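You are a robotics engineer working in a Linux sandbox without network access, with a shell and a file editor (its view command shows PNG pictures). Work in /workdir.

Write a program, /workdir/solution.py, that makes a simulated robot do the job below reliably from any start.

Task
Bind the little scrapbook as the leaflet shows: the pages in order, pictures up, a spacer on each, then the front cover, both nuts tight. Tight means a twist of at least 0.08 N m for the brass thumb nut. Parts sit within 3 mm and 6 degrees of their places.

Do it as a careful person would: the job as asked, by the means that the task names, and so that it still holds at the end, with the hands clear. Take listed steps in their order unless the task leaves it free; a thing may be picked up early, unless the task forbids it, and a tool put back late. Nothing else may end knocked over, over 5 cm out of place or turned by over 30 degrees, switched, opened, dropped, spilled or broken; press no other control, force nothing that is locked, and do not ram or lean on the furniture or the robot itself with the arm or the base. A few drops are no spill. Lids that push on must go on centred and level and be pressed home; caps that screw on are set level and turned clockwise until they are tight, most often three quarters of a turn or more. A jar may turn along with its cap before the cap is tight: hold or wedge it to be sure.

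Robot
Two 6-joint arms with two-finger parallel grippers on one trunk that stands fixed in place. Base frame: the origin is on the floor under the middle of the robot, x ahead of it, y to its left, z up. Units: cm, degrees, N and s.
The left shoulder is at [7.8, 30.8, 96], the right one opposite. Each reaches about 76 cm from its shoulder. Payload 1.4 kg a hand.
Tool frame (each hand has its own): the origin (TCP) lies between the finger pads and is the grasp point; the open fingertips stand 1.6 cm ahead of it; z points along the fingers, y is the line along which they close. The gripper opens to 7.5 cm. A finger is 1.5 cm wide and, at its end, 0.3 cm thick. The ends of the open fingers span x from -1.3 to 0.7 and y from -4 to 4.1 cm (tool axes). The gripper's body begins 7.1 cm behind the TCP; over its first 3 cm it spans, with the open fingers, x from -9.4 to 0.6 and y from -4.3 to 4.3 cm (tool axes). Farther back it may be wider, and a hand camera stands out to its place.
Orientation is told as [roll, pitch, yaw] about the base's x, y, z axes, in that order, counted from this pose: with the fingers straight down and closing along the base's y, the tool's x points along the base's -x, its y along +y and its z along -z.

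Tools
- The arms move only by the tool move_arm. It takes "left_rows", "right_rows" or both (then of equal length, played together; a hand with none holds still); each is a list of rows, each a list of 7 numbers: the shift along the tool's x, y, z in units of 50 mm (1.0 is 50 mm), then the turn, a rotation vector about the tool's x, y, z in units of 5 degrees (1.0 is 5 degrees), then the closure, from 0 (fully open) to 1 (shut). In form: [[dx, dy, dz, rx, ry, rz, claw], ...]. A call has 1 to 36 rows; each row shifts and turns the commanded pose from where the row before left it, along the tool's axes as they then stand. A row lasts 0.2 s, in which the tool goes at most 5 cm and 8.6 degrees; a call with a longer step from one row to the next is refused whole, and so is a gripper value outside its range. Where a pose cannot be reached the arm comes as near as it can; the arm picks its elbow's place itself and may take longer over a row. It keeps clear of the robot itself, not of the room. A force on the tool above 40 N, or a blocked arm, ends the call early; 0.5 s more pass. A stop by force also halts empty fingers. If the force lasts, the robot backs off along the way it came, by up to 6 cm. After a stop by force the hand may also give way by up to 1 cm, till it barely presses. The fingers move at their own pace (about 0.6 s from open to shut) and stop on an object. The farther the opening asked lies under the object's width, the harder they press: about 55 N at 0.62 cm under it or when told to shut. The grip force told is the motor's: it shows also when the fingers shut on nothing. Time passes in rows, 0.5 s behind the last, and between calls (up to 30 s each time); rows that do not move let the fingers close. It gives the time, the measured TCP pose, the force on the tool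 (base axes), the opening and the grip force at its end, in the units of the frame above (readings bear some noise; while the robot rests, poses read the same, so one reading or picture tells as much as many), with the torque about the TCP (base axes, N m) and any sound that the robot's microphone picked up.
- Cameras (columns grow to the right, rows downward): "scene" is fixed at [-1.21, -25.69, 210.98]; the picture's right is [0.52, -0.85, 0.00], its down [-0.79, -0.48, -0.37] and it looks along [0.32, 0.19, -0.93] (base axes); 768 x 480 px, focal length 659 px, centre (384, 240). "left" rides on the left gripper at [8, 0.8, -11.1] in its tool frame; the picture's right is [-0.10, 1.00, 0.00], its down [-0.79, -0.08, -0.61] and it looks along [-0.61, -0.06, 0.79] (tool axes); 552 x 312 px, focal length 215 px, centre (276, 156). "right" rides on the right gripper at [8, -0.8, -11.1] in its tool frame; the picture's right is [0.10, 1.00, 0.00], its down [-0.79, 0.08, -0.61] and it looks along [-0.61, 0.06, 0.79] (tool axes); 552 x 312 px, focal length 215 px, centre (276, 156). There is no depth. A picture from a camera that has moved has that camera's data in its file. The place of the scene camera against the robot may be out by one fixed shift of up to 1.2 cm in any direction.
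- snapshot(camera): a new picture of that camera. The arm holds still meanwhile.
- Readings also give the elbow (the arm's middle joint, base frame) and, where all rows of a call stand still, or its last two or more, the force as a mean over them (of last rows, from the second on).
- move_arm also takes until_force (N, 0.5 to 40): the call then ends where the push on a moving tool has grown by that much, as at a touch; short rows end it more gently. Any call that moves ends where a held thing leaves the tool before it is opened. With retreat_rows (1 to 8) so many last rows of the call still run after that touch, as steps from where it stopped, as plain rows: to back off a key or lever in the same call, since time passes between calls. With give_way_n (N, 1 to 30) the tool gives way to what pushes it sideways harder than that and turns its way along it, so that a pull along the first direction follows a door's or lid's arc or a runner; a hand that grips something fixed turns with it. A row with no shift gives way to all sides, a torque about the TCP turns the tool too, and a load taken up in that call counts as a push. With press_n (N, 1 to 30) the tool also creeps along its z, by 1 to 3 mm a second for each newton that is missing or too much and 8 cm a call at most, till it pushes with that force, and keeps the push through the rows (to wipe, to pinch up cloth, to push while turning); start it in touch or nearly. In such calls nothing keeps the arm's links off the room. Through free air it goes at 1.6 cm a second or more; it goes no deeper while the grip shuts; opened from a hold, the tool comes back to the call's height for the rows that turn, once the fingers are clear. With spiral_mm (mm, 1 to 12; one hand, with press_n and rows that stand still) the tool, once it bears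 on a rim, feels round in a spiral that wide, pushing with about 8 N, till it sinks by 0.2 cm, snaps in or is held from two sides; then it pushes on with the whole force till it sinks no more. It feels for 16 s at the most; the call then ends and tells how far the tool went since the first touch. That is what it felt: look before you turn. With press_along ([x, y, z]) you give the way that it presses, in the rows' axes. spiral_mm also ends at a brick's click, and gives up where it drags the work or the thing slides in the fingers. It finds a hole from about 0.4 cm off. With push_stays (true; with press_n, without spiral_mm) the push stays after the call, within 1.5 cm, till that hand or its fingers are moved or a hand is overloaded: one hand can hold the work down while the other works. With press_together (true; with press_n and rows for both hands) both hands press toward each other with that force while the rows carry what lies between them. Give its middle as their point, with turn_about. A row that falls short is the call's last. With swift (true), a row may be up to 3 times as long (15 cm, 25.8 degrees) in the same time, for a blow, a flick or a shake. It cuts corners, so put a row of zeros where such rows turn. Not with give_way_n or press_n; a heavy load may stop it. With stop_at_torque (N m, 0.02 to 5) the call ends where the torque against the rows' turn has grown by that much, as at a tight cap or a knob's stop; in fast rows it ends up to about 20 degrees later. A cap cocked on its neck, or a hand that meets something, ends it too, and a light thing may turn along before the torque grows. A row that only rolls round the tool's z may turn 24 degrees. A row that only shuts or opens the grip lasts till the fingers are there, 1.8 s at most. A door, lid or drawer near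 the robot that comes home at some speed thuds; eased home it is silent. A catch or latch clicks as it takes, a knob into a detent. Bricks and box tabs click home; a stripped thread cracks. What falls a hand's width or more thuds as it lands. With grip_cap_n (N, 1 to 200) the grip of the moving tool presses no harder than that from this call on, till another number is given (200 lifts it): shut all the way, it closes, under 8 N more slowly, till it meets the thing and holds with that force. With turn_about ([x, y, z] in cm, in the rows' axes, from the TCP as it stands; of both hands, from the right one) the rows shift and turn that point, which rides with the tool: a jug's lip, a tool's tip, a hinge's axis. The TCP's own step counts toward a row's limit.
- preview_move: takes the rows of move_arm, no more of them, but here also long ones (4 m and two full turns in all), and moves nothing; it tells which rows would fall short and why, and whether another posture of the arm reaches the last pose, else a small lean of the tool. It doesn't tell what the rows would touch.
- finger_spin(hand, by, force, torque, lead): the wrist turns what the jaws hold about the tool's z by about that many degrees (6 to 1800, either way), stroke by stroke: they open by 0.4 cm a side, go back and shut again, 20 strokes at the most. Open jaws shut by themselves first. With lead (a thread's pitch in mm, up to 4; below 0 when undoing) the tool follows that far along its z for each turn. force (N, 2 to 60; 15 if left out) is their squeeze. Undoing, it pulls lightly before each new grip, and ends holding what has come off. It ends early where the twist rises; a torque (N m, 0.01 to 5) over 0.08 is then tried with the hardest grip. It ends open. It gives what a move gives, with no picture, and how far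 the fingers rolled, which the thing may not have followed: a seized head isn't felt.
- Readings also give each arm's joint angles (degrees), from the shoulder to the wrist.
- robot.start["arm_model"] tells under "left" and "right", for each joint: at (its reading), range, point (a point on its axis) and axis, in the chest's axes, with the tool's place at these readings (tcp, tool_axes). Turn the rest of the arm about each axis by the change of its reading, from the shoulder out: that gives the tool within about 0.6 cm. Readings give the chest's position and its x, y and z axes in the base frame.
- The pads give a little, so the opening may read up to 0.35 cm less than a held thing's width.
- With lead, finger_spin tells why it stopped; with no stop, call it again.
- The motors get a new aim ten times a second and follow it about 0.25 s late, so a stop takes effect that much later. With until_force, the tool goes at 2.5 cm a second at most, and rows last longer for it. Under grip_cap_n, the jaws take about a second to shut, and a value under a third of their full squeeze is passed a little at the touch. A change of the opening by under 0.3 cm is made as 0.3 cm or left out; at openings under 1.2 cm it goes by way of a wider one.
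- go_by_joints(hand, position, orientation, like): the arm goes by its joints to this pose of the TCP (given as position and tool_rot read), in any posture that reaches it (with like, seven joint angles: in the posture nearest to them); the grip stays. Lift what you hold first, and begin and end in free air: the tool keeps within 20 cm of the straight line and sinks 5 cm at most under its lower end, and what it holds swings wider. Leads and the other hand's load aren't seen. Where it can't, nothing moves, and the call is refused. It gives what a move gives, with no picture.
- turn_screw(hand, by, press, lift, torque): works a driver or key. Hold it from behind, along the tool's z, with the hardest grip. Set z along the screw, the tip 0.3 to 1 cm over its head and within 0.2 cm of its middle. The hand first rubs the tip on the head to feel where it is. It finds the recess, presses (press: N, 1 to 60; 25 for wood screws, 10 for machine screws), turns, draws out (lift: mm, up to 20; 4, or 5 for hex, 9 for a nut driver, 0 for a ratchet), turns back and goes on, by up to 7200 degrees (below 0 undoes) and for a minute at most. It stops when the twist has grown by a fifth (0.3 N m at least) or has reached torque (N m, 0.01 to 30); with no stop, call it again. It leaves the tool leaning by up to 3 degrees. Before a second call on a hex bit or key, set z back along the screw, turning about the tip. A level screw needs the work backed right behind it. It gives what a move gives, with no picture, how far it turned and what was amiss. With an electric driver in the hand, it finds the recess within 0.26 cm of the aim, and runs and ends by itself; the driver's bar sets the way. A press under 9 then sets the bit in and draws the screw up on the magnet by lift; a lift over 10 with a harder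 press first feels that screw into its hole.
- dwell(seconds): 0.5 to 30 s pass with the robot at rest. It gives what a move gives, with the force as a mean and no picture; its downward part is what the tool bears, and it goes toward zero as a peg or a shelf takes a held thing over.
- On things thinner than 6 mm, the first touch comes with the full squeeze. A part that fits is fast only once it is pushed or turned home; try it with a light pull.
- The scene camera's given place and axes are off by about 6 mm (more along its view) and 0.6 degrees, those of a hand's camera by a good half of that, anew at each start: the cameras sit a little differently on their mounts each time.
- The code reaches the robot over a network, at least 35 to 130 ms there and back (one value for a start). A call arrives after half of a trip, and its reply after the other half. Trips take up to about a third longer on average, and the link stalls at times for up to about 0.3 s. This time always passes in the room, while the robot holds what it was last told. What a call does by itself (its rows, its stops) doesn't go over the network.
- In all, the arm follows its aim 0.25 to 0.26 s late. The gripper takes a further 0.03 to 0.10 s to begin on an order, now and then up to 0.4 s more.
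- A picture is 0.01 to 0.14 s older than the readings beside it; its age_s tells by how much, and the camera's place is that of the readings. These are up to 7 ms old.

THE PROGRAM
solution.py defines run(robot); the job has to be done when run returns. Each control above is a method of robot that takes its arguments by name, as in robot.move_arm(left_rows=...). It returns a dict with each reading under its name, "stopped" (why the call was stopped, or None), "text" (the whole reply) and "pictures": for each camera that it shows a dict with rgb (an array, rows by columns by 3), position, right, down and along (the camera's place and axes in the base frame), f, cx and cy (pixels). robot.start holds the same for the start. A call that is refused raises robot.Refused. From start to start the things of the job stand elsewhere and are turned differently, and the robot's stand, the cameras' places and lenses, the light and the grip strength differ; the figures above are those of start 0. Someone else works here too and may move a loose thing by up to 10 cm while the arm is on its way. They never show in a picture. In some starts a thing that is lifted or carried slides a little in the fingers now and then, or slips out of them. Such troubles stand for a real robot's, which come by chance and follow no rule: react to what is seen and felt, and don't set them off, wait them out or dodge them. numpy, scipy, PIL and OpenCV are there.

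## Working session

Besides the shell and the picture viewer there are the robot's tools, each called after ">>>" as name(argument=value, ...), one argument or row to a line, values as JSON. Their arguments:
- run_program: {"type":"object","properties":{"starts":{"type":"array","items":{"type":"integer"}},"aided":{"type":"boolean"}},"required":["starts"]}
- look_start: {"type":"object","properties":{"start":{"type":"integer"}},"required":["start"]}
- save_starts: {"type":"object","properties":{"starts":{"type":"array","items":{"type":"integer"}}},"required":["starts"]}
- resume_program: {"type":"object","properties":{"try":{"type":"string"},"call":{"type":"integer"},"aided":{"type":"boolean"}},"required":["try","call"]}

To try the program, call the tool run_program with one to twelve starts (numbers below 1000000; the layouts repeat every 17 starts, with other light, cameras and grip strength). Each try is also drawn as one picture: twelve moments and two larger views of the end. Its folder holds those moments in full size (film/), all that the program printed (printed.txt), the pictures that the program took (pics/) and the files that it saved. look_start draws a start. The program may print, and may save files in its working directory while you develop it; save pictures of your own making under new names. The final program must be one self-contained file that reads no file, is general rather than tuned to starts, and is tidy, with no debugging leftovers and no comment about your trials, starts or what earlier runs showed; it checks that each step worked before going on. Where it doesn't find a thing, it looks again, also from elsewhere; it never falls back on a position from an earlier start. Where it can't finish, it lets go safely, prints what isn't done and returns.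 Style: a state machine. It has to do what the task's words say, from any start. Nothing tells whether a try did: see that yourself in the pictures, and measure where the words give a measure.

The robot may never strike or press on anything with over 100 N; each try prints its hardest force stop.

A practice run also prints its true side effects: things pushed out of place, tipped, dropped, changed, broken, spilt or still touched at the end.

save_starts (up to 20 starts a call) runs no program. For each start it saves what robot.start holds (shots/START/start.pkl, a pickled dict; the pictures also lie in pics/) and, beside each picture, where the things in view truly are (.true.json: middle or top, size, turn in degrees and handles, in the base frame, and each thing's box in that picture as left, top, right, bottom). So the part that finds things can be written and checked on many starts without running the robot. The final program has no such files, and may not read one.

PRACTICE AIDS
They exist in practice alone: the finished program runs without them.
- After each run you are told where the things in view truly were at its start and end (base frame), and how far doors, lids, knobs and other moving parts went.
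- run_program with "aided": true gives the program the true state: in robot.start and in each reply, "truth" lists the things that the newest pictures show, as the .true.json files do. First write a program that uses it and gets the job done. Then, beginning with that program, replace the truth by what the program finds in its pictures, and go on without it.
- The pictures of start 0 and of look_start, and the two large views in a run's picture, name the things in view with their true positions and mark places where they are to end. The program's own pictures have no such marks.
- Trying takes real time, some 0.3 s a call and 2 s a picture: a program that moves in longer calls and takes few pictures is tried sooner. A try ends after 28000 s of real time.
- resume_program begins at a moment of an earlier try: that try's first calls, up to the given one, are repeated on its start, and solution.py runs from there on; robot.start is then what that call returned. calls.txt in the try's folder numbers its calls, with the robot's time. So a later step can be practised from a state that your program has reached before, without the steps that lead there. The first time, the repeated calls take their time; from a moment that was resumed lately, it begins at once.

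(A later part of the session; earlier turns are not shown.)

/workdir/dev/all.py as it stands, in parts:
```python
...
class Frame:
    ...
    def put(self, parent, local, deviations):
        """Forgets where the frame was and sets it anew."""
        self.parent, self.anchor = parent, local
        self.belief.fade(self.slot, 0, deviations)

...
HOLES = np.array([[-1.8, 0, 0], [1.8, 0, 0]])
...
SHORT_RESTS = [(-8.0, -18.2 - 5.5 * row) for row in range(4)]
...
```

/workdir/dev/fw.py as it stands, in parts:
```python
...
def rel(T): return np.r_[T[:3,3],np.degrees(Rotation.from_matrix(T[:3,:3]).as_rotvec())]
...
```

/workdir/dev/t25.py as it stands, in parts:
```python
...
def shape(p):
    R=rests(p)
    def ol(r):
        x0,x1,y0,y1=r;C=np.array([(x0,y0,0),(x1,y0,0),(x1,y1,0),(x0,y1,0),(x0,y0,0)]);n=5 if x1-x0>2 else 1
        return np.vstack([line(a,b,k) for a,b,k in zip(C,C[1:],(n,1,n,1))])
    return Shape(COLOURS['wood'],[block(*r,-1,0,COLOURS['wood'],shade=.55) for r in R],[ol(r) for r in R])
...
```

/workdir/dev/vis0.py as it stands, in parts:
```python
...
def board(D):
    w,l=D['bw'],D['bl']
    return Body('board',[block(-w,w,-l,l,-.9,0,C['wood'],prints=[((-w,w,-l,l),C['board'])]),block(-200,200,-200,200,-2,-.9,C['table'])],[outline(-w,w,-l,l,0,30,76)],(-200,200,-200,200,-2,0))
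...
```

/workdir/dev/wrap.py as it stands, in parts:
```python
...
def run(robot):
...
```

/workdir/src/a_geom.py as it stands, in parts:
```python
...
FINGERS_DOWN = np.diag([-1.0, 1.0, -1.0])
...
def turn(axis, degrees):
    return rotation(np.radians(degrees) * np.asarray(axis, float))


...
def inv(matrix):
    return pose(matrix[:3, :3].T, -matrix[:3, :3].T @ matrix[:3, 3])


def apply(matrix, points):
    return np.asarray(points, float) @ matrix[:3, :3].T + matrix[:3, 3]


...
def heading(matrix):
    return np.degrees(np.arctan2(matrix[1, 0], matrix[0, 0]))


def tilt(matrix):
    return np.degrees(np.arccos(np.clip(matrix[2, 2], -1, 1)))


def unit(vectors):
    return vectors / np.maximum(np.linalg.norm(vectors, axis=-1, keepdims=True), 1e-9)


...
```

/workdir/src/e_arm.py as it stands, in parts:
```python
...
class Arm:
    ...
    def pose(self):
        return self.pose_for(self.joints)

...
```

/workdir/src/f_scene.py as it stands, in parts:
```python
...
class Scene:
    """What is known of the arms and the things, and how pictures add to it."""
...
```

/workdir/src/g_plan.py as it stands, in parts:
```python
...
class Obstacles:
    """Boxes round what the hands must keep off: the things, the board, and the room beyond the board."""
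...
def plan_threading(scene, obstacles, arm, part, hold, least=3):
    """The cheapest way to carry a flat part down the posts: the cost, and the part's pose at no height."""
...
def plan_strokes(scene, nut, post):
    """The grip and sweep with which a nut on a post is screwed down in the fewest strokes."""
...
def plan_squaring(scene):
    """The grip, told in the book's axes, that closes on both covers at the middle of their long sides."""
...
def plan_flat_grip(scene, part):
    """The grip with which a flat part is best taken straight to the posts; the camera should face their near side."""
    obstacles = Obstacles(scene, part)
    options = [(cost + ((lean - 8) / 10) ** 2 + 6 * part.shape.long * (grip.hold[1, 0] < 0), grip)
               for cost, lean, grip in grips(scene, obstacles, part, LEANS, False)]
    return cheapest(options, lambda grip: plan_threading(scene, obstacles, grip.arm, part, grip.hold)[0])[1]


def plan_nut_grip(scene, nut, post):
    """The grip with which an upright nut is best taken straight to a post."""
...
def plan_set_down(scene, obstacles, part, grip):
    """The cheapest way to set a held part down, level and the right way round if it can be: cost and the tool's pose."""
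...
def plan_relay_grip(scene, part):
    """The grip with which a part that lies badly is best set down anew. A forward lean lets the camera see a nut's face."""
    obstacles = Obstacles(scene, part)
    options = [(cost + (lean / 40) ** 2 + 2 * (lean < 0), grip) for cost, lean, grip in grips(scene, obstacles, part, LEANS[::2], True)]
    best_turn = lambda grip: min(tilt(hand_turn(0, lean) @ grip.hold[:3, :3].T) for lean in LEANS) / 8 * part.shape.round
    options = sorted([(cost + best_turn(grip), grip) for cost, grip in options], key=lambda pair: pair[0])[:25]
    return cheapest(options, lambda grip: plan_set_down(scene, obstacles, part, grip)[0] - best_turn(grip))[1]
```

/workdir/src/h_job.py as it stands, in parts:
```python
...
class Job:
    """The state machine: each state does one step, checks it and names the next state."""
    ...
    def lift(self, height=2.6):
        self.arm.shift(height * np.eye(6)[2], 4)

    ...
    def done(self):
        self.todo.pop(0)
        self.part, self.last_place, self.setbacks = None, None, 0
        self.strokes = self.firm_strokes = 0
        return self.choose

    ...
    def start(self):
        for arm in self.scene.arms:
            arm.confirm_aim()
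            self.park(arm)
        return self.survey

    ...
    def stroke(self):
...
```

```bash
cd /workdir; cat dev/wrap.py dev/build.sh dev/fw.py dev/x_nut.py dev/t17.py dev/track.py; cat dev/tr.py dev/events.py dev/ed.py; nproc; free -g; ls runs
```

```text
# ================= development wrapper (not part of the final program)
import pickle, time, traceback, io, os
_LOG = []; _NOTES = []; _T = [0.0]; _JOB = [None]; _STATES = {}; _BASE = [0]
def _fmt(w):
    if isinstance(w, np.ndarray):
        if w.shape == (4, 4): w = np.r_[w[:3, 3], np.degrees(Rotation.from_matrix(w[:3, :3]).as_rotvec())]
        return '[' + ' '.join(f'{x:.2f}' for x in w.ravel()) + ']'
    if isinstance(w, (float, np.floating)): return f'{w:.2f}'
    return str(w)
def _shapes(scene):
    return [b.shape for b in scene.fixture + scene.parts + [f for a in scene.arms for f in a.fingers + [a.palm]] if not getattr(b.shape, 'round', 0) or b not in scene.parts] + [NUT, CROWN]
def _dump(job):
    ids = {id(s): i for i, s in enumerate(_shapes(job.scene))}
    class P(pickle.Pickler):
        def persistent_id(s, o):
            if o is job.robot: return ('robot', 0)
            if isinstance(o, type) and globals().get(o.__name__) is o and o.__module__ == Job.__module__: return ('cls', o.__name__)
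            if id(o) in ids: return ('shape', ids[id(o)])
            if isinstance(o, np.ndarray) and o.dtype == np.uint8 and o.ndim == 3: return ('none', 0)
    f = io.BytesIO(); P(f).dump(job); return f.getvalue()
def _load(data, robot, first):
    class R: start = first
    shapes = _shapes(Scene(R))
    class U(pickle.Unpickler):
        def persistent_load(s, p):
            return dict(robot=lambda: robot, cls=lambda: globals()[p[1]], shape=lambda: shapes[p[1]], none=lambda: None)[p[0]]()
    job = U(io.BytesIO(data)).load()
    fresh = Job(R)
    for old, new in [(job, fresh), (job.scene, fresh.scene), *zip(job.scene.arms, fresh.scene.arms), *zip(job.scene.parts, fresh.scene.parts)]:
        for k, v in new.__dict__.items(): old.__dict__.setdefault(k, v)
    return job
def note(*words):
    call = _BASE[0] + len(_LOG) - 1
    if words[0] == 'STATE' and _JOB[0] is not None: _STATES[call] = _dump(_JOB[0])
    if words[0] == 'holes' and _NOTES and _NOTES[-1].split(' ', 2)[2] == ' '.join(_fmt(w) for w in words): return
    _NOTES.append(f'{call} {_T[0]:.0f}s ' + ' '.join(_fmt(w) for w in words))
class _Logged:
    def __init__(s, robot):
        s.r, s.start, s.Refused = robot, robot.start, robot.Refused
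        _LOG.append(dict(name='start', args={}, res=robot.start))
    def __getattr__(s, n):
        def f(**k):
            try: r = getattr(s.r, n)(**k)
            except s.Refused as e:
                _LOG.append(dict(name=n, args=k, res=None, refused=str(e))); note('REFUSED', n, str(e)[:200]); raise
            _T[0] = r.get('time_s', _T[0])
            _LOG.append(dict(name=n, args=k, res=r)); return r
        return f
def run(robot):
    t = time.time(); live = type(robot).__name__ != 'Replay'; first = robot.start
    try:
        logged = _Logged(robot); resume = globals().get('RESUME')
        if resume:
            saved = pickle.load(open(f'/workdir/runs/{resume[0]}/states.pkl', 'rb')); first = saved['first']
            _JOB[0] = _load(saved[resume[1]], logged, first); _BASE[0] = resume[1]
        else: _JOB[0] = Job(logged)
        globals().get('experiment', Job.run)(_JOB[0])
    except Exception:
        _NOTES.append(traceback.format_exc()); print(traceback.format_exc()[-600:])
    finally:
        if live:
            for entry in _LOG[1:]:
                for picture in ((entry['res'] or {}).get('pictures') or {}).values():
                    picture['rgb'] = cv2.imencode('.png', picture['rgb'])[1]
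            pickle.dump(_LOG, open('log.pkl', 'wb')); open('notes.txt', 'w').write('\n'.join(_NOTES) + '\n')
            pickle.dump(dict(_STATES, first=first), open('states.pkl', 'wb'))
            print('real', round(time.time() - t), 'sim', _T[0], 'calls', len(_LOG), 'todo', len(_JOB[0].todo), 'setbacks', sum('SETBACK' in n for n in _NOTES))
#!/bin/bash
# build.sh [extra.py] : development build
cd /workdir; cat src/*.py $1 dev/wrap.py > solution.py; python -m py_compile solution.py && wc -l solution.py
import glob,pickle,time,sys,os
src=''.join(open(f).read() for f in sorted(glob.glob('/workdir/src/*.py')))
exec(compile(src,'/workdir/dev/all.py','exec'))
open('/workdir/dev/all.py','w').write(src)
np.set_printoptions(precision=2,suppress=True,linewidth=170)
def draw(scene,view,S=2,box=None,wanted=None,gain=None):
    g=gain or 1.3/view.gain.mean()
    im=cv2.resize(np.clip(view.rgb[:,:,::-1]*g,0,255).astype('uint8'),None,fx=S,fy=S,interpolation=cv2.INTER_CUBIC)
    view.follow()
    for e in measure_edges(view,scene.bodies,scene.covers,wanted or scene.bodies,2):
        uv=view.project(apply(e.body.pose,e.local))[0]
        for u,w,r in zip(uv,e.trust,e.misses(view)):
            cv2.circle(im,tuple(np.round(((u+.5)*S-.5)*8).astype(int)),8 if S<4 else 12,(255,0,0) if w<.25 else (0,255,0) if abs(r)<.5 else (0,0,255),-1,cv2.LINE_AA,3)
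    return im if box is None else im[box[1]*S:box[3]*S,box[0]*S:box[2]*S]
def sheet(ims,out,cols=2):
    ims=list(ims)
    while len(ims)%cols: ims.append(ims[0]*0)
    cv2.imwrite(out,np.vstack([np.hstack(ims[i:i+cols]) for i in range(0,len(ims),cols)]))
def rel(T): return np.r_[T[:3,3],np.degrees(Rotation.from_matrix(T[:3,:3]).as_rotvec())]
def palette(scene,view,acc):
    pix=np.stack(np.meshgrid(*(np.arange(s) for s in view.size)),-1)
    B=scene.bodies+scene.covers
    d,c,o=view.cast(B,pix);c=np.nan_to_num(c,nan=-1).reshape(*pix.shape[:2],3);o=o.reshape(pix.shape[:2])
    key=o*1e7+c@[1,256,65536.]/100
    for k in np.unique(key):
        m=cv2.erode((key==k).astype('uint8'),np.ones((3,3)))>0
        if m.sum()<12 or c[m][0][0]<0: continue
        acc.setdefault((B[o[m][0]].name,tuple(c[m][0].round().astype(int).tolist())),[]).append(np.median(view.rgb[m],0)/view.gain)
def show_palette(acc):
    for k,v in sorted(acc.items()):
        v=np.array(v);f=colour_features(v);print(k,len(v),np.median(v,0).round(),'sd',f.std(0),'range',np.exp(f[:,2].min()-np.median(f[:,2])).round(2),np.exp(f[:,2].max()-np.median(f[:,2])).round(2))
def truth():
    things = _LOG[-1]['res'].get('truth') or []
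    if isinstance(things, dict): things = things['things']
    return [(t['name'][-4:], t['centre'], t['yaw'], t['tilt']) for t in things if ('nut' in t['name'] and t['centre'][2] > 76) or 'back' in t['name']]
_note = note
def note(*w): _note(*w, *(truth() if w[0] in ('align', 'pushed', 'started', 'back', 'off') else ()))
def experiment(job):
    job.todo = ['nut', 'nut']; stroke = Job.stroke
    def short(self):
        state = stroke(self)
        if self.strokes >= 2: self.arm.shift(np.r_[0, 0, 2.6, 0, 0, 0], 4); return self.done()
        return state
    short.__name__ = 'stroke'; Job.stroke = short
    globals()['MOST_SETBACKS'] = 3
    job.run()
exec(open('/workdir/dev/fw.py').read())
class R: start=pickle.load(open('shots/2/start.pkl','rb'))
sc=Scene(R)
sc.parts[4].frame.put(sc.book,pose(at=(0,0,2.4)),np.zeros(6));a,b=sc.parts[-2:]
for bx,by in [(47,-15),(52,-5),(47,-5),(47,-10),(47,5),(52,-10),(37,5),(47,0)]:
    sc.board.put(None,pose(at=(bx+2.5,by+4.7,75.4)),np.zeros(6));out=f'{bx},{by}: ';a.forget()
    for post in HOLES[::-1]:
        b.frame.put(sc.board,pose(at=(2,-38,-1)),np.zeros(6));t=time.time()
        arm,g=plan_nut_grip(sc,b,post)
        if arm: l=tilt(g@pose(FINGERS_DOWN));out+=f'pick {arm.name[0]} side {heading(g@pose(FINGERS_DOWN)):.0f} lean {l:.0f} {plan_sweep(sc,Obstacles(sc,b),arm,post,nut_grip(l))}'
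        arm,g,s=plan_strokes(sc,b,post)
        out+=f' strokes {arm.name[0]} {tilt(g@pose(FINGERS_DOWN)):.0f} {s} {time.time()-t:.1f}s | ' if arm else ' none |'
        a.frame.put(sc.book,pose(at=post+2.9*Z),np.zeros(6))
    print(out)
exec(open('/workdir/dev/fw.py').read()); exec(open('/workdir/dev/logs.py').read())
_w=open('/workdir/dev/wrap.py').read(); exec(_w[:_w.index('def note(')])
_cache={}
class Stub:
    Refused=type('Refused',(Exception,),{});entry=None
    def snapshot(s,camera): return s.entry['res']
def track(run,call,last=None):
    """yields (call, job, arm) before each picture from a saved state on"""
    d='/workdir/runs/'+run
    if run not in _cache: _cache.clear();_cache[run]=load_log(d),pickle.load(open(d+'/states.pkl','rb'))
    log,st=_cache[run]; base=min(k for k in st if k!='first'); stub=Stub(); job=_load(st[call],stub,st['first'])
    for i in range(call-base+1,len(log) if last is None else min(len(log),last-base+1)):
        e=log[i]
        if e['res'] is None: continue
        if e['name']=='snapshot':
            stub.entry=e; yield i+base,job,job.scene.arms[e['args']['camera']=='right']
        else:
            for a in job.scene.arms: a.take_reply(e['res']) if a.name+'_rows' in e['args'] or e['args'].get('hand')==a.name else None
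def states(run):
    return [(int(l.split()[0]),*l.strip().split(' ',4)[3:]) for l in open(f'/workdir/runs/{run}/notes.txt') if ' STATE ' in l]
"""tr.py RUN first last [pattern]: notes with the truth of the moved things"""
import sys,re,pickle
d='/workdir/runs/'+sys.argv[1];L=pickle.load(open(d+'/log.pkl','rb'));a,b=int(sys.argv[2]),int(sys.argv[3]);pat=sys.argv[4] if len(sys.argv)>4 else 'nut|back'
src=open(d+'/solution.py').read();base=int(src.split('RESUME = (')[1].split(',')[1].split(')')[0]) if '\nRESUME = (' in src else 0
for l in open(d+'/notes.txt'):
    if not l.split() or not l.split()[0].isdigit(): continue
    c=int(l.split()[0])
    if a<=c<=b and not re.search('STATE|course|scan',l):
        t=(L[c-base]['res'] or {}).get('truth') or [];t=t['things'] if isinstance(t,dict) else t
        l=re.sub(r' \[[^\]]*( [^\]]*){5}\]$','',l.strip()) if re.search('align|back|hover',l) else l.strip()
        print(l[:110],'|',' '.join(f"{x['name'].split()[-1]} {x['centre'][0]} {x['centre'][1]} {x['centre'][2]} y{x['yaw']:.0f} t{x['tilt']}" for x in t if re.search(pat,x['name']) and (x['centre'][2]>75.9 or 'spacer' not in x['name'])))
"""events.py RUN...: stops, and things that moved while no hand was near"""
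import sys,pickle,numpy as np
for run in sys.argv[1:]:
    try: L=pickle.load(open('/workdir/runs/'+run+'/log.pkl','rb'))
    except Exception as e: continue
    last={};hands={};print('==',run,len(L))
    for c,e in enumerate(L):
        r=e['res'] or {}
        for h in('left','right'):
            if h+'_position' in r: hands[h]=np.array(r[h+'_position'])
        if r.get('stopped') and 'torque' not in r['stopped']: print(c,r['stopped'][:70])
        if 'sound' in r.get('text','') or 'thud' in r.get('text',''): print(c,[l for l in r['text'].split('\n') if 'sound' in l or 'thud' in l])
        t=r.get('truth') or [];t=t['things'] if isinstance(t,dict) else t
        if e['name'] not in('snapshot','start'): continue
        for n in set(x['name'] for x in t):
            if 'shirt' in n: continue
            for x in [x for x in t if x['name']==n]:
                p=np.array(x['centre']);old=last.setdefault(n,[])
                if not old or min(np.linalg.norm(p-q) for q in old)>0.7:
                    if c>0 and min(np.linalg.norm(p-q) for q in hands.values())>8 and np.hypot(*(p[:2]-[y['centre'] for y in t if 'back' in y['name']][0][:2]))>5.5 if any('back' in y['name'] for y in t) else False: print(c,'MOVED',n,x['centre'],x['yaw'],x['tilt'],[q.tolist() for q in old][:4])
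                    old.append(p)
def sub(path, a, b, count=1):
    path='/workdir/src/'+path if '/' not in path else path
    s=open(path).read()
    assert a in s, (path, a)
    open(path,'w').write(s.replace(a,b,count))
def between(path, a, b, new):
    path='/workdir/src/'+path if '/' not in path else path
    s=open(path).read(); i=s.index(a); j=s.index(b,i+1) if b else len(s)
    open(path,'w').write(s[:i]+new+s[j:])
2
               total        used        free      shared  buff/cache   available
Mem:               3           0           3           0           0           3
Swap:              0           0           0
002_start4
004_start2
005_start12
006_start19
006_start2
007_start19
007_start2
008_start2
009_start2
010_start2
011_start2
012_start12
012_start2
013_start12
013_start8
014_start12
014_start2
015_start12
016_start12
017_start12
018_start12
019_start12
020_start12
021_start1
021_start6
022_start102017
022_start119037
022_start136061
022_start153080
023_start119037
```

```bash
cd /workdir; cat > dev/t26.py <<'EOF'
exec(open('/workdir/dev/fw.py').read())
class R: start=pickle.load(open('shots/2/start.pkl','rb'))
def g2s(g,part=None):
    if g is None: return 'NONE'
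    T=(part.pose if part else np.eye(4))@g.hold
    z=T[:3,2]; rot=T@pose(FINGERS_DOWN)
    return f'{g.arm.name[0]} h{heading(rot):.0f} l{tilt(rot):.0f} o{g.opening:.1f}'
for bx,by in [(47,-15),(52,-5),(47,-5),(47,-10),(47,5),(52,-10),(37,5),(47,0)]:
    sc=Scene(R); sc.board_known=True
    sc.board.put(None,pose(at=(bx+2.5,by+4.7,75.4)),np.zeros(6))
    pos=[(-7.5,14.96),(1.71,29.46),(1.71,14.96),(-7.5,29.46),(1.71,-16.58)]+SHORT_RESTS
    for p,xy in zip(sc.parts,pos): p.frame.put(sc.board,pose(at=(*xy,0)),np.zeros(6))
    a,b=sc.nuts
    a.frame.put(sc.board,pose(at=(1.7,-32,-1)),np.zeros(6));b.frame.put(sc.board,pose(at=(1.7,-37,-1)),np.zeros(6))
    out=f'{bx},{by}: ';t=time.time()
    for i in (0,5,1,6,2,7,3,8,4):
        p=sc.parts[i];t0=time.time();g=plan_flat_grip(sc,p);dt=time.time()-t0
        c=plan_threading(sc,Obstacles(sc,p),g.arm,p,g.hold) if g else (0,None)
        out+=f'\n  {p.name[:6]} {g2s(g,p)} cost {c[0]:.1f} {rel(c[1])[3:].round() if g else 0} {dt:.1f}s'
        p.frame.put(sc.book,pose(at=sc.stack_top*Z),np.zeros(6));p.bound=True
    t0=time.time();out+='\n  square '+g2s(plan_squaring(sc))+f' {time.time()-t0:.1f}s'
    for n,post in zip((a,b),HOLES[::-1]):
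        t0=time.time();g=plan_nut_grip(sc,n,post);dt=time.time()-t0
        out+=f'\n  nut {g2s(g,n)} {dt:.1f}s'
        n.frame.put(sc.book,pose(at=post+3.37*Z),np.zeros(6));n.bound=True
        t0=time.time();g,s=plan_strokes(sc,n,post);out+=f' strokes {g2s(g)} {s} {time.time()-t0:.1f}s'
        n.frame.put(sc.book,pose(at=post+2.83*Z),np.zeros(6))
    out+='\n  square '+g2s(plan_squaring(sc))
    print(out.replace('\n ',' |'))
EOF
python dev/t26.py
```

```text
47,-15:  | blue p r h90 l12 o7.5 cost 0.1 [-1.  0.  0.] 0.1s | spacer r h-90 l8 o7.5 cost 0.1 [ -0.   2. 180.] 0.1s | yellow l h-90 l28 o7.5 cost 5.5 [-7. -3.  0.] 0.2s | spacer r h-90 l8 o7.5 cost 0.1 [ -0.   2. 180.] 0.1s | green  l h-90 l32 o7.5 cost 2.8 [-4. -3.  0.] 0.1s | spacer r h-90 l8 o7.5 cost 0.1 [ -0.   2. 180.] 0.1s | pink p l h-90 l28 o7.5 cost 5.5 [-7. -3.  0.] 0.2s | spacer r h-90 l8 o7.5 cost 0.1 [ -0.   2. 180.] 0.1s | front  r h-90 l0 o7.5 cost 0.4 [-1.  0.  0.] 0.1s | square r h-90 l0 o7.5 0.0s | nut r h30 l10 o4.0 0.4s strokes r h0 l10 o3.0 (110.0, -70.0) 0.3s | nut r h45 l0 o4.0 0.5s strokes r h0 l5 o3.0 (115.0, -65.0) 0.3s | square r h-90 l0 o7.5
52,-5:  | blue p l h-90 l32 o7.5 cost 2.2 [-4. -3.  0.] 0.2s | spacer r h90 l32 o7.5 cost 3.2 [-1. -3.  0.] 0.4s | yellow l h-90 l28 o7.5 cost 4.1 [-4. -3.  0.] 0.2s | spacer r h90 l32 o7.5 cost 3.2 [-1. -3.  0.] 0.4s | green  l h-90 l32 o7.5 cost 2.2 [-4. -3.  0.] 0.1s | spacer r h-90 l32 o7.5 cost 3.2 [   5.   -2. -180.] 0.4s | pink p l h-90 l28 o7.5 cost 4.1 [-4. -3.  0.] 0.2s | spacer r h-90 l32 o7.5 cost 3.2 [   5.   -2. -180.] 0.4s | front  r h-90 l12 o7.5 cost 5.4 [-1. -3.  0.] 0.1s | square r h-90 l16 o7.5 0.0s | nut r h30 l35 o4.0 0.3s strokes r h0 l40 o3.0 (80.0, -20.0) 0.2s | nut r h30 l25 o4.0 0.3s strokes r h0 l40 o3.0 (100.0, -30.0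) 0.2s | square r h-90 l16 o7.5
47,-5:  | blue p l h-90 l20 o7.5 cost 0.4 [-1.  0.  0.] 0.1s | spacer r h90 l16 o7.5 cost 1.4 [-1. -3.  0.] 0.2s | yellow l h-90 l20 o7.5 cost 0.4 [-1.  0.  0.] 0.1s | spacer r h-90 l16 o7.5 cost 1.4 [   5.   -2. -180.] 0.2s | green  l h-90 l20 o7.5 cost 0.4 [-1.  0.  0.] 0.1s | spacer r h-90 l16 o7.5 cost 1.4 [   5.   -2. -180.] 0.2s | pink p l h-90 l20 o7.5 cost 0.4 [-1.  0.  0.] 0.1s | spacer r h-90 l16 o7.5 cost 1.4 [   5.   -2. -180.] 0.2s | front  r h90 l16 o7.5 cost 1.4 [-1. -3.  0.] 0.2s | square r h90 l8 o7.5 0.0s | nut r h30 l20 o4.0 0.4s strokes r h0 l30 o3.0 (100.0, -30.0) 0.3s | nut r h30 l10 o4.0 0.5s strokes r h0 l10 o3.0 (125.0, -55.0) 0.4s | square r h90 l8 o7.5
47,-10:  | blue p l h-90 l24 o7.5 cost 2.0 [-4. -3.  0.] 0.1s | spacer r h-90 l12 o7.5 cost 0.1 [ -0.   2. 180.] 0.1s | yellow l h-90 l24 o7.5 cost 2.0 [-4. -3.  0.] 0.1s | spacer r h-90 l12 o7.5 cost 0.1 [ -0.   2. 180.] 0.1s | green  l h-90 l24 o7.5 cost 2.0 [-4. -3.  0.] 0.1s | spacer r h-90 l12 o7.5 cost 0.1 [ -0.   2. 180.] 0.1s | pink p l h-90 l24 o7.5 cost 2.0 [-4. -3.  0.] 0.1s | spacer r h-90 l12 o7.5 cost 0.1 [ -0.   2. 180.] 0.1s | front  r h-90 l4 o7.5 cost 3.3 [-1.  0.  0.] 0.2s | square r h90 l0 o7.5 0.0s | nut r h30 l15 o4.0 0.5s strokes r h0 l15 o3.0 (110.0, -50.0) 0.3s | nut r h30 l5 o4.0 0.5s strokes r h0 l5 o3.0 (120.0, -60.0) 0.4s | square r h90 l0 o7.5
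47,5:  | blue p l h-90 l8 o7.5 cost 0.1 [-1.  0.  0.] 0.1s | spacer l h-90 l16 o7.5 cost 0.1 [-1.  0.  0.] 0.1s | yellow l h-90 l8 o7.5 cost 0.1 [-1.  0.  0.] 0.1s | spacer l h-90 l28 o7.5 cost 0.1 [-1.  0.  0.] 0.3s | green  l h-90 l8 o7.5 cost 0.1 [-1.  0.  0.] 0.1s | spacer r h90 l36 o7.5 cost 1.9 [-1. -3.  0.] 0.4s | pink p l h-90 l8 o7.5 cost 0.1 [-1.  0.  0.] 0.1s | spacer r h90 l36 o7.5 cost 1.9 [-1. -3.  0.] 0.4s | front  l h-90 l36 o7.5 cost 0.1 [-1.  0.  0.] 0.1s | square l h-90 l12 o7.5 0.0s | nut r h30 l35 o4.0 0.3s strokes l h0 l10 o3.0 (70.0, -110.0) 0.3s | nut r h30 l30 o4.0 0.3s strokes l h0 l5 o3.0 (65.0, -115.0) 0.3s | square l h-90 l12 o7.5
52,-10:  | blue p r h90 l32 o7.5 cost 0.8 [-1.  0.  0.] 0.2s | spacer r h-90 l4 o7.5 cost 2.6 [-1. -3.  0.] 0.3s | yellow l h-90 l28 o7.5 cost 10.4 [-7. -6.  0.] 0.2s | spacer r h-90 l4 o7.5 cost 2.6 [-1. -3.  0.] 0.3s | green  l h-90 l40 o7.5 cost 2.7 [-4. -3.  0.] 0.1s | spacer r h-90 l4 o7.5 cost 2.6 [-1. -3.  0.] 0.3s | pink p l h-90 l28 o7.5 cost 10.4 [-7. -6.  0.] 0.3s | spacer r h-90 l4 o7.5 cost 2.6 [-1. -3.  0.] 0.3s | front  r h-90 l4 o7.5 cost 2.6 [-1. -3.  0.] 0.1s | square r h-90 l4 o7.5 0.0s | nut r h30 l25 o4.0 0.4s strokes r h0 l40 o3.0 (90.0, -40.0) 0.2s | nut r h30 l20 o4.0 0.4s strokes r h0 l30 o3.0 (100.0, -50.0) 0.3s | square r h-90 l4 o7.5
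37,5:  | blue p l h-90 l8 o7.5 cost 0.1 [-1.  0.  0.] 0.1s | spacer l h-90 l8 o7.5 cost 0.1 [-1.  0.  0.] 0.1s | yellow l h-90 l8 o7.5 cost 0.1 [-1.  0.  0.] 0.1s | spacer l h-90 l12 o7.5 cost 0.1 [-1.  0.  0.] 0.1s | green  l h-90 l8 o7.5 cost 0.1 [-1.  0.  0.] 0.1s | spacer r h90 l16 o7.5 cost 0.3 [-1.  0.  0.] 0.1s | pink p l h-90 l8 o7.5 cost 0.1 [-1.  0.  0.] 0.1s | spacer r h-90 l16 o7.5 cost 0.3 [ -0.   2. 180.] 0.2s | front  l h-90 l12 o7.5 cost 0.1 [-1.  0.  0.] 0.1s | square l h-90 l0 o7.5 0.0s | nut r h30 l20 o4.0 0.4s strokes l h0 l5 o3.0 (60.0, -120.0) 0.4s | nut r h30 l10 o4.0 0.5s strokes r h0 l10 o3.0 (140.0, -40.0) 0.5s | square l h-90 l0 o7.5
47,0:  | blue p l h-90 l12 o7.5 cost 0.1 [-1.  0.  0.] 0.1s | spacer l h-90 l28 o7.5 cost 0.1 [-1.  0.  0.] 0.2s | yellow l h-90 l12 o7.5 cost 0.1 [-1.  0.  0.] 0.1s | spacer r h90 l28 o7.5 cost 1.1 [-1. -3.  0.] 0.3s | green  l h-90 l12 o7.5 cost 0.1 [-1.  0.  0.] 0.1s | spacer r h-90 l28 o7.5 cost 1.1 [   5.   -2. -180.] 0.3s | pink p l h-90 l12 o7.5 cost 0.1 [-1.  0.  0.] 0.1s | spacer r h-90 l28 o7.5 cost 1.1 [   5.   -2. -180.] 0.3s | front  r h90 l28 o7.5 cost 1.1 [-1. -3.  0.] 0.2s | square r h90 l20 o7.5 0.0s | nut r h30 l30 o4.0 0.3s strokes l h0 l20 o3.0 (50.0, -110.0) 0.3s | nut r h30 l20 o4.0 0.4s strokes l h0 l5 o3.0 (60.0, -120.0) 0.4s | square r h90 l20 o7.5
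```

```bash
cd /workdir; cat > dev/t27.py <<'EOF'
exec(open('/workdir/dev/t26.py').read().split('for bx,by')[0])
import json
def setup(bx,by):
    sc=Scene(R); sc.board_known=True
    sc.board.put(None,pose(at=(bx+2.5,by+4.7,75.4)),np.zeros(6))
    for i in (0,5,1,6,2,7,3,8,4):
        p=sc.parts[i];p.frame.put(sc.book,pose(at=sc.stack_top*Z),np.zeros(6));p.bound=True
    return sc
for (bx,by),place in [((47,5),pose(turn(X,180),(2,-45,-1.9+1.05))),((47,5),pose(turn(X,90),(2,-35,-1+.81))),((47,-5),pose(turn(Y,90),(-5,-5,-1+.81))),((52,-10),pose(turn(X,180),(2,-30,-1+1.05))),((52,-5),pose(turn(X,180),(6,3,-1+1.05)))]:
    sc=setup(bx,by); n=sc.nuts[0]; n.frame.put(sc.board,place,np.zeros(6)); print('--',bx,by)
    for k in range(6):
        t=time.time();g=plan_nut_grip(sc,n,HOLES[1])
        if g: print('direct',g2s(g,n)); break
        g=plan_relay_grip(sc,n)
        if g is None: print('no relay');break
        c,tool=plan_set_down(sc,Obstacles(sc,n),n,g)
        new=inv(sc.board.pose)@tool@inv(g.hold)
        print(' relay',g2s(g,n),'-> hand',g2s(g._replace(hold=tool)),f'cost {c:.1f} tilt {tilt(new):.0f}',new[:3,3],f'{time.time()-t:.1f}s')
        tl=tilt(new); mid=apply(new,n.shape.middle)
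        ax=unit(np.cross(Z,new[:3,2]))
        tl2=0 if tl<55 else 90 if tl<125 else 180
        rot=turn(ax,tl2); h=.81 if tl2==90 else .525
        n.frame.put(sc.board,pose(rot,(*mid[:2],-1+h))@pose(at=-n.shape.middle),np.zeros(6))
EOF
python dev/t27.py; python - <<'EOF'
import json,glob
for s in (7,24,41,58):
    for f in glob.glob(f'/workdir/shots/{s}/pics/*scene*.true.json'):
        d=json.load(open(f)); d=d['things'] if isinstance(d,dict) else d
        print(s,[(x['name'],x['centre'],x['tilt']) for x in d if 'nut' in x['name'] or 'back' in x['name']])
EOF
```

```text
-- 47 5
 relay r h45 l40 o4.0 -> hand r h-60 l40 o4.0 cost 16.5 tilt 100 [-10.24  -6.45   0.08] 0.8s
 relay l h-60 l40 o4.0 -> hand l h-150 l36 o4.0 cost 5.6 tilt 14 [-10.61  -6.06  -0.75] 0.3s
direct l h30 l10 o4.0
-- 47 5
 relay r h90 l40 o4.0 -> hand r h-60 l36 o4.0 cost 5.6 tilt 14 [-10.44  -6.11  -0.75] 0.5s
direct l h30 l10 o4.0
-- 47 -5
 relay l h-0 l40 o4.0 -> hand l h-120 l40 o4.0 cost 15.2 tilt 90 [-10.24  -5.55  -0.09] 0.1s
 relay r h60 l40 o4.0 -> hand r h-60 l36 o4.0 cost 5.6 tilt 14 [-10.44  -6.11  -0.75] 0.3s
direct l h30 l20 o4.0
-- 52 -10
 relay r h45 l40 o4.0 -> hand r h-90 l40 o4.0 cost 16.5 tilt 100 [-10.5   -6.52   0.08] 0.7s
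 relay l h-90 l40 o4.0 -> hand l h-150 l36 o4.0 cost 5.7 tilt 14 [-10.61  -1.06  -0.75] 0.2s
direct r h30 l25 o4.0
-- 52 -5
 relay l h-45 l40 o4.0 -> hand l h-150 l40 o4.0 cost 16.5 tilt 100 [-10.95  -6.26   0.08] 0.3s
 relay r h30 l0 o4.0 -> hand r h-60 l40 o4.0 cost 10.2 tilt 50 [-10.7   -5.65  -0.31] 0.2s
direct r h30 l35 o4.0
7 [('brass thumb nut', [50.1, -23.7, 74.9], 0), ('brass thumb nut', [50.4, -35.5, 74.0], 180), ('scrapbook back', [49.5, 4.9, 77.1], 0)]
24 [('brass thumb nut', [50.1, -23.7, 74.9], 0), ('brass thumb nut', [50.4, -35.5, 74.0], 180), ('scrapbook back', [49.5, 4.9, 77.1], 0)]
41 [('brass thumb nut', [50.1, -23.7, 74.9], 0), ('brass thumb nut', [50.4, -35.5, 74.0], 180), ('scrapbook back', [49.5, 4.9, 77.1], 0)]
58 [('brass thumb nut', [50.1, -23.7, 74.9], 0), ('brass thumb nut', [50.4, -35.5, 74.0], 180), ('scrapbook back', [49.5, 4.9, 77.1], 0)]
```

```bash
cd /workdir; cp -r src old/src_ctx4; cat > dev/x.py <<'EOF'
def experiment(job):
    job.todo = ['nut', 'nut']; stroke = Job.stroke
    def short(self):
        state = stroke(self)
        if self.strokes >= 2: self.lift(); return self.done()
        return state
    short.__name__ = 'stroke'; Job.stroke = short
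    globals()['MOST_SETBACKS'] = 8
    job.run()
EOF
cp dev/x.py dev/x_nut.py; dev/build.sh dev/x.py
```

```text
1964 solution.py
```

>>> run_program(
  starts=[7,24],
  aided=true,
)

```text
start 7: the program ran to its end; ended at 337 s after 192 calls; force stops 0; side effects: none; picture: runs/024_start7/film.png
truly, at the start (base frame, cm): blue scrapbook page middle [42.0, 20.0, 75.7], turned -90.0 degrees; grey spacer strip middle [41.5, -8.5, 75.5], turned -90.0 degrees; yellow scrapbook page middle [51.2, 34.5, 75.7], turned -90.0 degrees; grey spacer strip middle [41.5, -14.0, 75.5], turned -90.0 degrees; green scrapbook page middle [51.2, 20.0, 75.7], turned -90.0 degrees; grey spacer strip middle [41.5, -19.5, 75.5], turned -90.0 degrees; pink scrapbook page middle [42.0, 34.5, 75.7], turned -90.0 degrees; grey spacer strip middle [41.5, -25.0, 75.5], turned -90.0 degrees; scrapbook front middle [51.2, -11.6, 75.6], turned -90.0 degrees; brass thumb nut middle [50.1, -23.7, 74.9], turned 142.0 degrees; brass thumb nut middle [50.4, -35.5, 74.0], turned 5.0 degrees; scrapbook back middle [49.5, 4.9, 77.1], turned -90.0 degrees; green craft board middle [47.0, 5.0, 74.6], turned -90.0 degrees
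truly, at the end (base frame, cm): blue scrapbook page middle [42.0, 20.0, 75.7], turned -90.0 degrees; grey spacer strip middle [41.5, -8.5, 75.5], turned -90.0 degrees; yellow scrapbook page middle [51.2, 34.5, 75.7], turned -90.0 degrees; grey spacer strip middle [41.5, -14.0, 75.5], turned -90.0 degrees; green scrapbook page middle [51.2, 20.0, 75.7], turned -90.0 degrees; grey spacer strip middle [41.5, -19.5, 75.5], turned -90.0 degrees; pink scrapbook page middle [42.0, 34.5, 75.7], turned -90.0 degrees; grey spacer strip middle [41.5, -25.0, 75.5], turned -90.0 degrees; scrapbook front middle [51.2, -11.6, 75.6], turned -90.0 degrees; brass thumb nut middle [51.4, 9.7, 79.2], turned 127.0 degrees; brass thumb nut middle [38.7, 4.7, 75.2], turned 156.0 degrees; green craft board middle [47.0, 5.0, 74.6], turned -90.0 degrees; scrapbook back middle [49.6, 5.0, 77.1], turned -90.0 degrees; orange t-shirt middle [61.1, 63.7, 77.3], its own corners (two of the hem, then the upper outer ends) [[53.8, 63.7, 73.6], [61.0, 65.1, 73.6], [66.4, 54.4, 73.6], [56.2, 72.1, 73.6]], the middle of its top edge [69.0, 62.7, 74.2], 19% lying open
Giving up: the nut is not where it was.
Not done: nut
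real 276 sim 336.6 calls 193 todo 1 setbacks 6

start 24: the program ran to its end; ended at 255 s after 144 calls; force stops 0; side effects: none; picture: runs/024_start24/film.png
truly, at the start (base frame, cm): blue scrapbook page middle [42.0, 20.0, 75.7], turned -90.0 degrees; grey spacer strip middle [41.5, -8.5, 75.5], turned -90.0 degrees; yellow scrapbook page middle [51.2, 34.5, 75.7], turned -90.0 degrees; grey spacer strip middle [41.5, -14.0, 75.5], turned -90.0 degrees; green scrapbook page middle [51.2, 20.0, 75.7], turned -90.0 degrees; grey spacer strip middle [41.5, -19.5, 75.5], turned -90.0 degrees; pink scrapbook page middle [42.0, 34.5, 75.7], turned -90.0 degrees; grey spacer strip middle [41.5, -25.0, 75.5], turned -90.0 degrees; scrapbook front middle [51.2, -11.6, 75.6], turned -90.0 degrees; brass thumb nut middle [50.1, -23.7, 74.9], turned 142.0 degrees; brass thumb nut middle [50.4, -35.5, 74.0], turned 5.0 degrees; scrapbook back middle [49.5, 4.9, 77.1], turned -90.0 degrees; green craft board middle [47.0, 5.0, 74.6], turned -90.0 degrees; scrapbook leaflet middle [73.7, 9.4, 86.8], turned -89.0 degrees
truly, at the end (base frame, cm): blue scrapbook page middle [42.0, 20.0, 75.7], turned -90.0 degrees; grey spacer strip middle [41.5, -8.5, 75.5], turned -90.0 degrees; yellow scrapbook page middle [51.2, 34.5, 75.7], turned -90.0 degrees; grey spacer strip middle [41.5, -14.0, 75.5], turned -90.0 degrees; green scrapbook page middle [51.2, 20.0, 75.7], turned -90.0 degrees; grey spacer strip middle [41.5, -19.5, 75.5], turned -90.0 degrees; pink scrapbook page middle [42.0, 34.5, 75.7], turned -90.0 degrees; grey spacer strip middle [41.5, -25.0, 75.5], turned -90.0 degrees; scrapbook front middle [51.2, -11.6, 75.6], turned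 -90.0 degrees; brass thumb nut middle [51.4, 9.7, 79.2], turned 105.0 degrees; brass thumb nut middle [38.8, 3.9, 75.2], turned 60.0 degrees; green craft board middle [47.0, 5.0, 74.6], turned -90.0 degrees; scrapbook back middle [49.5, 5.0, 77.1], turned -90.0 degrees; orange t-shirt middle [61.1, 63.7, 77.3], its own corners (two of the hem, then the upper outer ends) [[53.8, 63.7, 73.6], [61.0, 65.1, 73.6], [66.4, 54.4, 73.6], [56.2, 72.1, 73.6]], the middle of its top edge [69.0, 62.7, 74.2], 19% lying open
Giving up: no hand can reach for the nut.
Not done: nut
real 211 sim 255.0 calls 145 todo 1 setbacks 8
```

```bash
cd /workdir; cut -c1-150 runs/024_start7/notes.txt | grep -v -E "STATE (regrip|stroke)" | sed -n '1,200p' | awk 'NR>0' | grep -n -E "face|SETB|FOUND nut|grip |set down|shut|lifted|GONE|FOLL|scan|STATE" | cut -d: -f2- | head -90
```

```text
0 0s STATE start None
4 5s STATE survey None
6 9s FOUND nut 0.82 [0.49 -43.67 -1.19 0.27 0.14 0.10] 1
6 9s scan True ['blue page', 'yellow page', 'pink page', 'nut']
8 18s scan True ['nut']
11 26s scan True ['nut']
13 30s FOLLOWED nut 0.09 1.00 [0.37 -1.34 -0.52 -0.00 -0.01 -0.00]
13 30s FOUND nut 1.00 [0.59 -33.38 -1.20 -0.07 0.07 0.05] 1
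13 30s scan True []
13 30s STATE choose None
13 30s grip right carry [-0.53 -0.30 1.92 -37.35 140.83 11.79] 1.63 4.03
13 30s STATE pick nut
16 34s face 0.61 0.98 1.03
26 47s shut 1.50 33.80 [0.53 -33.24 -1.01 -0.24 0.19 -0.00] 0.79
28 49s lifted 1.50 [-0.10 0.01 -0.13 0.31 -0.07 0.49] 0.87
28 49s STATE carry nut
31 55s STATE set_nut nut
49 78s STATE start_thread nut
53 85s STATE reach_nut nut
78 137s STATE choose None
79 144s grip right carry [-0.48 -0.27 1.98 -38.17 145.55 10.30] 1.63 4.03
79 144s STATE pick nut
82 148s face 0.67 0.16 0.16
82 148s SETBACK the nut lies the other way round
82 148s STATE recover nut
85 151s STATE find nut
87 154s scan True []
87 154s STATE choose nut
87 154s grip right set_down [-0.34 -0.60 -0.80 -41.80 -24.46 -113.52] 1.63 4.03
87 154s STATE pick nut
90 159s face -0.55 0.10 0.10
96 166s SETBACK the nut is not seen at the hand
96 166s STATE recover nut
99 170s STATE find nut
101 174s scan True []
101 174s STATE choose nut
101 174s grip right set_down [-0.60 0.34 -0.80 52.41 -13.73 142.54] 1.63 4.03
101 174s STATE pick nut
104 179s face -0.55 0.02 0.02
112 189s shut 1.50 36.20 [1.00 -45.18 -0.82 -179.83 -0.01 0.69] 0.79
114 191s SETBACK the nut is not seen in the hand
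114 191s STATE recover nut
117 195s STATE set_down nut
117 195s set down 16.44 [-10.95 -5.74 0.07 49.71 86.18 -0.57]
126 213s STATE find nut
130 225s FOUND nut 0.93 [-10.62 -5.83 -1.00 8.85 23.84 -2.36] 13
130 225s scan True []
130 225s STATE choose nut
131 232s grip right set_down [-0.41 0.24 2.04 168.39 -43.77 24.98] 1.63 4.03
131 232s STATE pick nut
134 240s face 0.99 4.17 5.28
148 257s shut 1.53 37.50 [-10.74 -5.62 -0.68 7.26 25.22 -7.31] 0.76
150 259s lifted 1.50 [0.23 -0.13 -0.31 -0.31 -0.08 0.41] 0.92
150 259s STATE set_down nut
150 259s set down 3.30 [-10.50 -6.01 -0.93 -0.83 1.26 148.72]
151 261s SETBACK the right arm stopped: out of reach
151 261s STATE recover nut
154 263s STATE set_down nut
154 263s set down 3.30 [-10.50 -6.01 -0.93 -0.83 1.30 148.66]
163 281s STATE find nut
166 290s FOUND nut 0.97 [-10.32 -5.65 -0.35 -17.11 -34.66 1.15] 13
166 290s scan True []
166 290s STATE choose nut
166 290s grip left set_down [0.53 -0.27 1.99 -38.13 -161.03 -4.97] 1.63 4.03
166 290s STATE pick nut
169 295s face 1.00 1.25 1.46
175 302s FOLLOWED nut 0.67 0.90 [-0.21 0.08 0.11 0.00 -0.01 -0.00]
177 305s FOLLOWED nut 0.58 0.81 [0.34 0.03 -0.22 -0.00 -0.01 0.01]
177 305s shut 1.65 34.10 [-10.11 -5.49 -0.57 -18.27 -35.72 3.84] 0.81
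178 307s SETBACK the left arm stopped: stopped in row 4 (left hand): the held thing left the tool; the commanded pose is now the measured one
178 307s STATE recover nut
181 311s STATE find nut
184 318s FOUND nut 1.00 [-10.86 -5.05 -0.88 0.03 0.21 0.07] 1
184 318s scan True []
184 318s STATE choose nut
185 324s grip left carry [-0.09 -0.05 2.09 45.42 -174.12 0.02] 1.63 4.03
185 324s STATE pick nut
188 329s SETBACK the nut is not where it was
188 329s STATE recover nut
191 333s STATE finish nut
```

```bash
cd /workdir; cat dev/ov.py dev/crops.py dev/logs.py; python dev/tr.py 024_start7 79 192 nut | cut -c1-190 | sed 's/nut 51.4 9.7 79.[0-9] y[-0-9]* t[0-9]*//' | head -70
```

```text
"""ov.py RUN calls [scale] [cols] [box]: overlays with the belief saved at the next STATE note after each picture, or tracked"""
exec(open('/workdir/dev/track.py').read())
run=sys.argv[1];calls=eval(sys.argv[2]);S=int(sys.argv[3]) if len(sys.argv)>3 else 2;cols=int(sys.argv[4]) if len(sys.argv)>4 else 1;box=eval(sys.argv[5]) if len(sys.argv)>5 else None
d='/workdir/runs/'+run;log=load_log(d);st=pickle.load(open(d+'/states.pkl','rb'));keys=sorted(k for k in st if k!='first');base=keys[0];ims=[]
for c in calls:
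    e=log[c-base];assert e['name']=='snapshot',(c,e['name'])
    stub=Stub();stub.entry=e;job=_load(st[max(k for k in keys if k<=c)],stub,st['first']);sc=job.scene;arm=sc.arms[e['args']['camera']=='right']
    if c in keys: arm.reply=e['res'] if arm.name+'_width' in e['res'] else arm.reply;view=arm.photograph();view.balance(sc.bodies+sc.covers)
    else:
        for cc,job,arm in track(run,max(k for k in keys if k<=c),c):
            sc=job.scene
            try: view=sc.look(arm,job.part)
            except Setback as s: print(cc,s);view=arm.photograph()
    print(c,{b.name:round(m,2) for b,m in sc.matches.items()},rel(sc.book.local),job.part and rel(sc.in_book(job.part)))
    im=draw(sc,view,S,box);cv2.putText(im,str(c),(5,20),0,.6,(0,255,255),2);ims.append(im)
sheet(ims,'/workdir/v/a.png',cols)
"""crops.py RUN calls box scale cols [gain]"""
import sys,numpy as np
exec(open('/workdir/dev/logs.py').read())
d='/workdir/runs/'+sys.argv[1];L=load_log(d);base=int(open(d+'/notes.txt').readline().split()[0]) if False else None
src=open(d+'/solution.py').read();base=int(src.split('RESUME = (')[1].split(',')[1].split(')')[0]) if 'RESUME = (' in src else 0
box=eval(sys.argv[3]);S=float(sys.argv[4]);cols=int(sys.argv[5]);g=float(sys.argv[6]) if len(sys.argv)>6 else 1.3;ims=[]
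for c in eval(sys.argv[2]):
    if L[c-base]['name']!='snapshot': continue
    im=list(L[c-base]['res']['pictures'].values())[0]['rgb'][box[1]:box[3],box[0]:box[2],::-1]
    im=cv2.resize(np.clip(im*g,0,255).astype('uint8'),None,fx=S,fy=S,interpolation=cv2.INTER_CUBIC);cv2.putText(im,str(c),(5,20),0,.6,(0,255,255),2);ims.append(im)
while len(ims)%cols: ims.append(ims[0]*0)
cv2.imwrite('/workdir/v/a.png',np.vstack([np.hstack(ims[i:i+cols]) for i in range(0,len(ims),cols)]))
import pickle,cv2
def load_log(run_dir):
    log=pickle.load(open(f'{run_dir}/log.pkl','rb'))
    for e in log:
        for p in ((e['res'] or {}).get('pictures') or {}).values():
            if p['rgb'].ndim<3: p['rgb']=cv2.imdecode(p['rgb'],1)
    return log
79 144s grip right carry [-0.48 -0.27 1.98 -38.17 145.55 10.30] 1.63 4.03 |  nut 50.4 -35.5 74.0 y5 t180
82 148s face 0.67 0.16 0.16 |  nut 50.4 -35.5 74.0 y5 t180
82 148s SETBACK the nut lies the other way round |  nut 50.4 -35.5 74.0 y5 t180
87 154s grip right set_down [-0.34 -0.60 -0.80 -41.80 -24.46 -113.52] 1.63 4.03 |  nut 50.4 -35.5 74.0 y5 t180
90 159s face -0.55 0.10 0.10 |  nut 50.4 -35.5 74.0 y5 t180
92 161s hover [-0.33 -0.01 0.13] 0.67 |  nut 50.4 -35.5 74.0 y5 t180
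94 164s hover [-0.11 -0.07 -0.01] 0.64 |  nut 50.4 -35.5 74.0 y5 t180
96 166s SETBACK the nut is not seen at the hand |  nut 50.4 -35.5 74.0 y5 t180
101 174s grip right set_down [-0.60 0.34 -0.80 52.41 -13.73 142.54] 1.63 4.03 |  nut 50.4 -35.5 74.0 y5 t180
104 179s face -0.55 0.02 0.02 |  nut 50.4 -35.5 74.0 y5 t180
106 182s hover [0.19 0.25 0.13] 0.79 |  nut 50.4 -35.5 74.0 y5 t180
108 185s hover [0.02 0.08 -0.11] 0.85 |  nut 50.4 -35.5 74.0 y5 t180
110 187s down [0.06 0.07 0.07] 0.77 |  nut 50.4 -35.5 74.0 y5 t180
112 189s shut 1.50 36.20 [1.00 -45.18 -0.82 -179.83 -0.01 0.69] 0.79 |  nut 50.5 -35.5 74.0 y5 t180
114 191s SETBACK the nut is not seen in the hand |  nut 49.7 -35.2 75.1 y5 t178
114 191s holes [2.17 -45.03 0.28] 0.00 0.60 -1.10 |  nut 49.7 -35.2 75.1 y5 t178
117 195s set down 16.44 [-10.95 -5.74 0.07 49.71 86.18 -0.57] |  nut 49.4 -35.1 81.5 y5 t178
130 225s FOUND nut 0.93 [-10.62 -5.83 -1.00 8.85 23.84 -2.36] 13 |  nut 39.0 3.9 75.2 y61 t90
131 232s grip right set_down [-0.41 0.24 2.04 168.39 -43.77 24.98] 1.63 4.03 |  nut 39.0 3.9 75.2 y61 t90
134 240s face 0.99 4.17 5.28 |  nut 39.0 3.9 75.2 y61 t90
136 243s hover [0.34 0.68 0.53] 0.93 |  nut 39.0 3.9 75.2 y61 t90
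138 245s hover [-0.17 -0.11 -0.39] 0.81 |  nut 39.0 3.9 75.2 y61 t90
140 248s hover [-0.09 -0.07 -0.16] 0.77 |  nut 39.0 3.9 75.2 y61 t90
142 251s hover [-0.19 -0.01 -0.37] 0.90 |  nut 39.0 3.9 75.2 y61 t90
144 253s hover [-0.12 0.02 0.00] 0.91 |  nut 39.0 3.9 75.2 y61 t90
146 255s down [-0.03 0.09 0.03] 0.89 |  nut 39.0 3.9 75.2 y61 t90
148 257s shut 1.53 37.50 [-10.74 -5.62 -0.68 7.26 25.22 -7.31] 0.76 |  nut 39.0 4.0 75.2 y51 t89
150 259s lifted 1.50 [0.23 -0.13 -0.31 -0.31 -0.08 0.41] 0.92 |  nut 38.6 3.6 76.0 y51 t89
150 259s set down 3.30 [-10.50 -6.01 -0.93 -0.83 1.26 148.72] |  nut 38.6 3.6 76.0 y51 t89
151 261s SETBACK the right arm stopped: out of reach |  nut 38.6 3.6 81.5 y51 t89
151 261s holes [-9.37 -6.10 5.59] 0.00 0.92 -0.30 |  nut 38.6 3.6 81.5 y51 t89
154 263s set down 3.30 [-10.50 -6.01 -0.93 -0.83 1.30 148.66] |  nut 38.6 3.5 82.4 y51 t89
166 290s FOUND nut 0.97 [-10.32 -5.65 -0.35 -17.11 -34.66 1.15] 13 |  nut 39.0 4.2 75.2 y-153 t90
166 290s grip left set_down [0.53 -0.27 1.99 -38.13 -161.03 -4.97] 1.63 4.03 |  nut 39.0 4.2 75.2 y-153 t90
169 295s face 1.00 1.25 1.46 |  nut 39.0 4.2 75.2 y-153 t90
171 298s hover [-0.33 0.02 0.07] 0.89 |  nut 39.0 4.2 75.2 y-153 t90
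173 300s hover [-0.02 0.03 -0.09] 0.81 |  nut 39.0 4.2 75.2 y-153 t90
175 302s FOLLOWED nut 0.67 0.90 [-0.21 0.08 0.11 0.00 -0.01 -0.00] |  nut 39.0 4.2 75.2 y-153 t90
175 302s down [-0.14 0.03 0.23] 0.90 |  nut 39.0 4.2 75.2 y-153 t90
177 305s FOLLOWED nut 0.58 0.81 [0.34 0.03 -0.22 -0.00 -0.01 0.01] |  nut 39.1 4.4 75.2 y-154 t91
177 305s shut 1.65 34.10 [-10.11 -5.49 -0.57 -18.27 -35.72 3.84] 0.81 |  nut 39.1 4.4 75.2 y-154 t91
178 307s SETBACK the left arm stopped: stopped in row 4 (left hand): the held thing left the tool; the command |  nut 38.9 4.7 75.7 y159 t92
184 318s FOUND nut 1.00 [-10.86 -5.05 -0.88 0.03 0.21 0.07] 1 |  nut 38.7 4.7 75.2 y156 t90
185 324s grip left carry [-0.09 -0.05 2.09 45.42 -174.12 0.02] 1.63 4.03 |  nut 38.7 4.7 75.2 y156 t90
188 329s SETBACK the nut is not where it was |  nut 38.7 4.7 75.2 y156 t90
```

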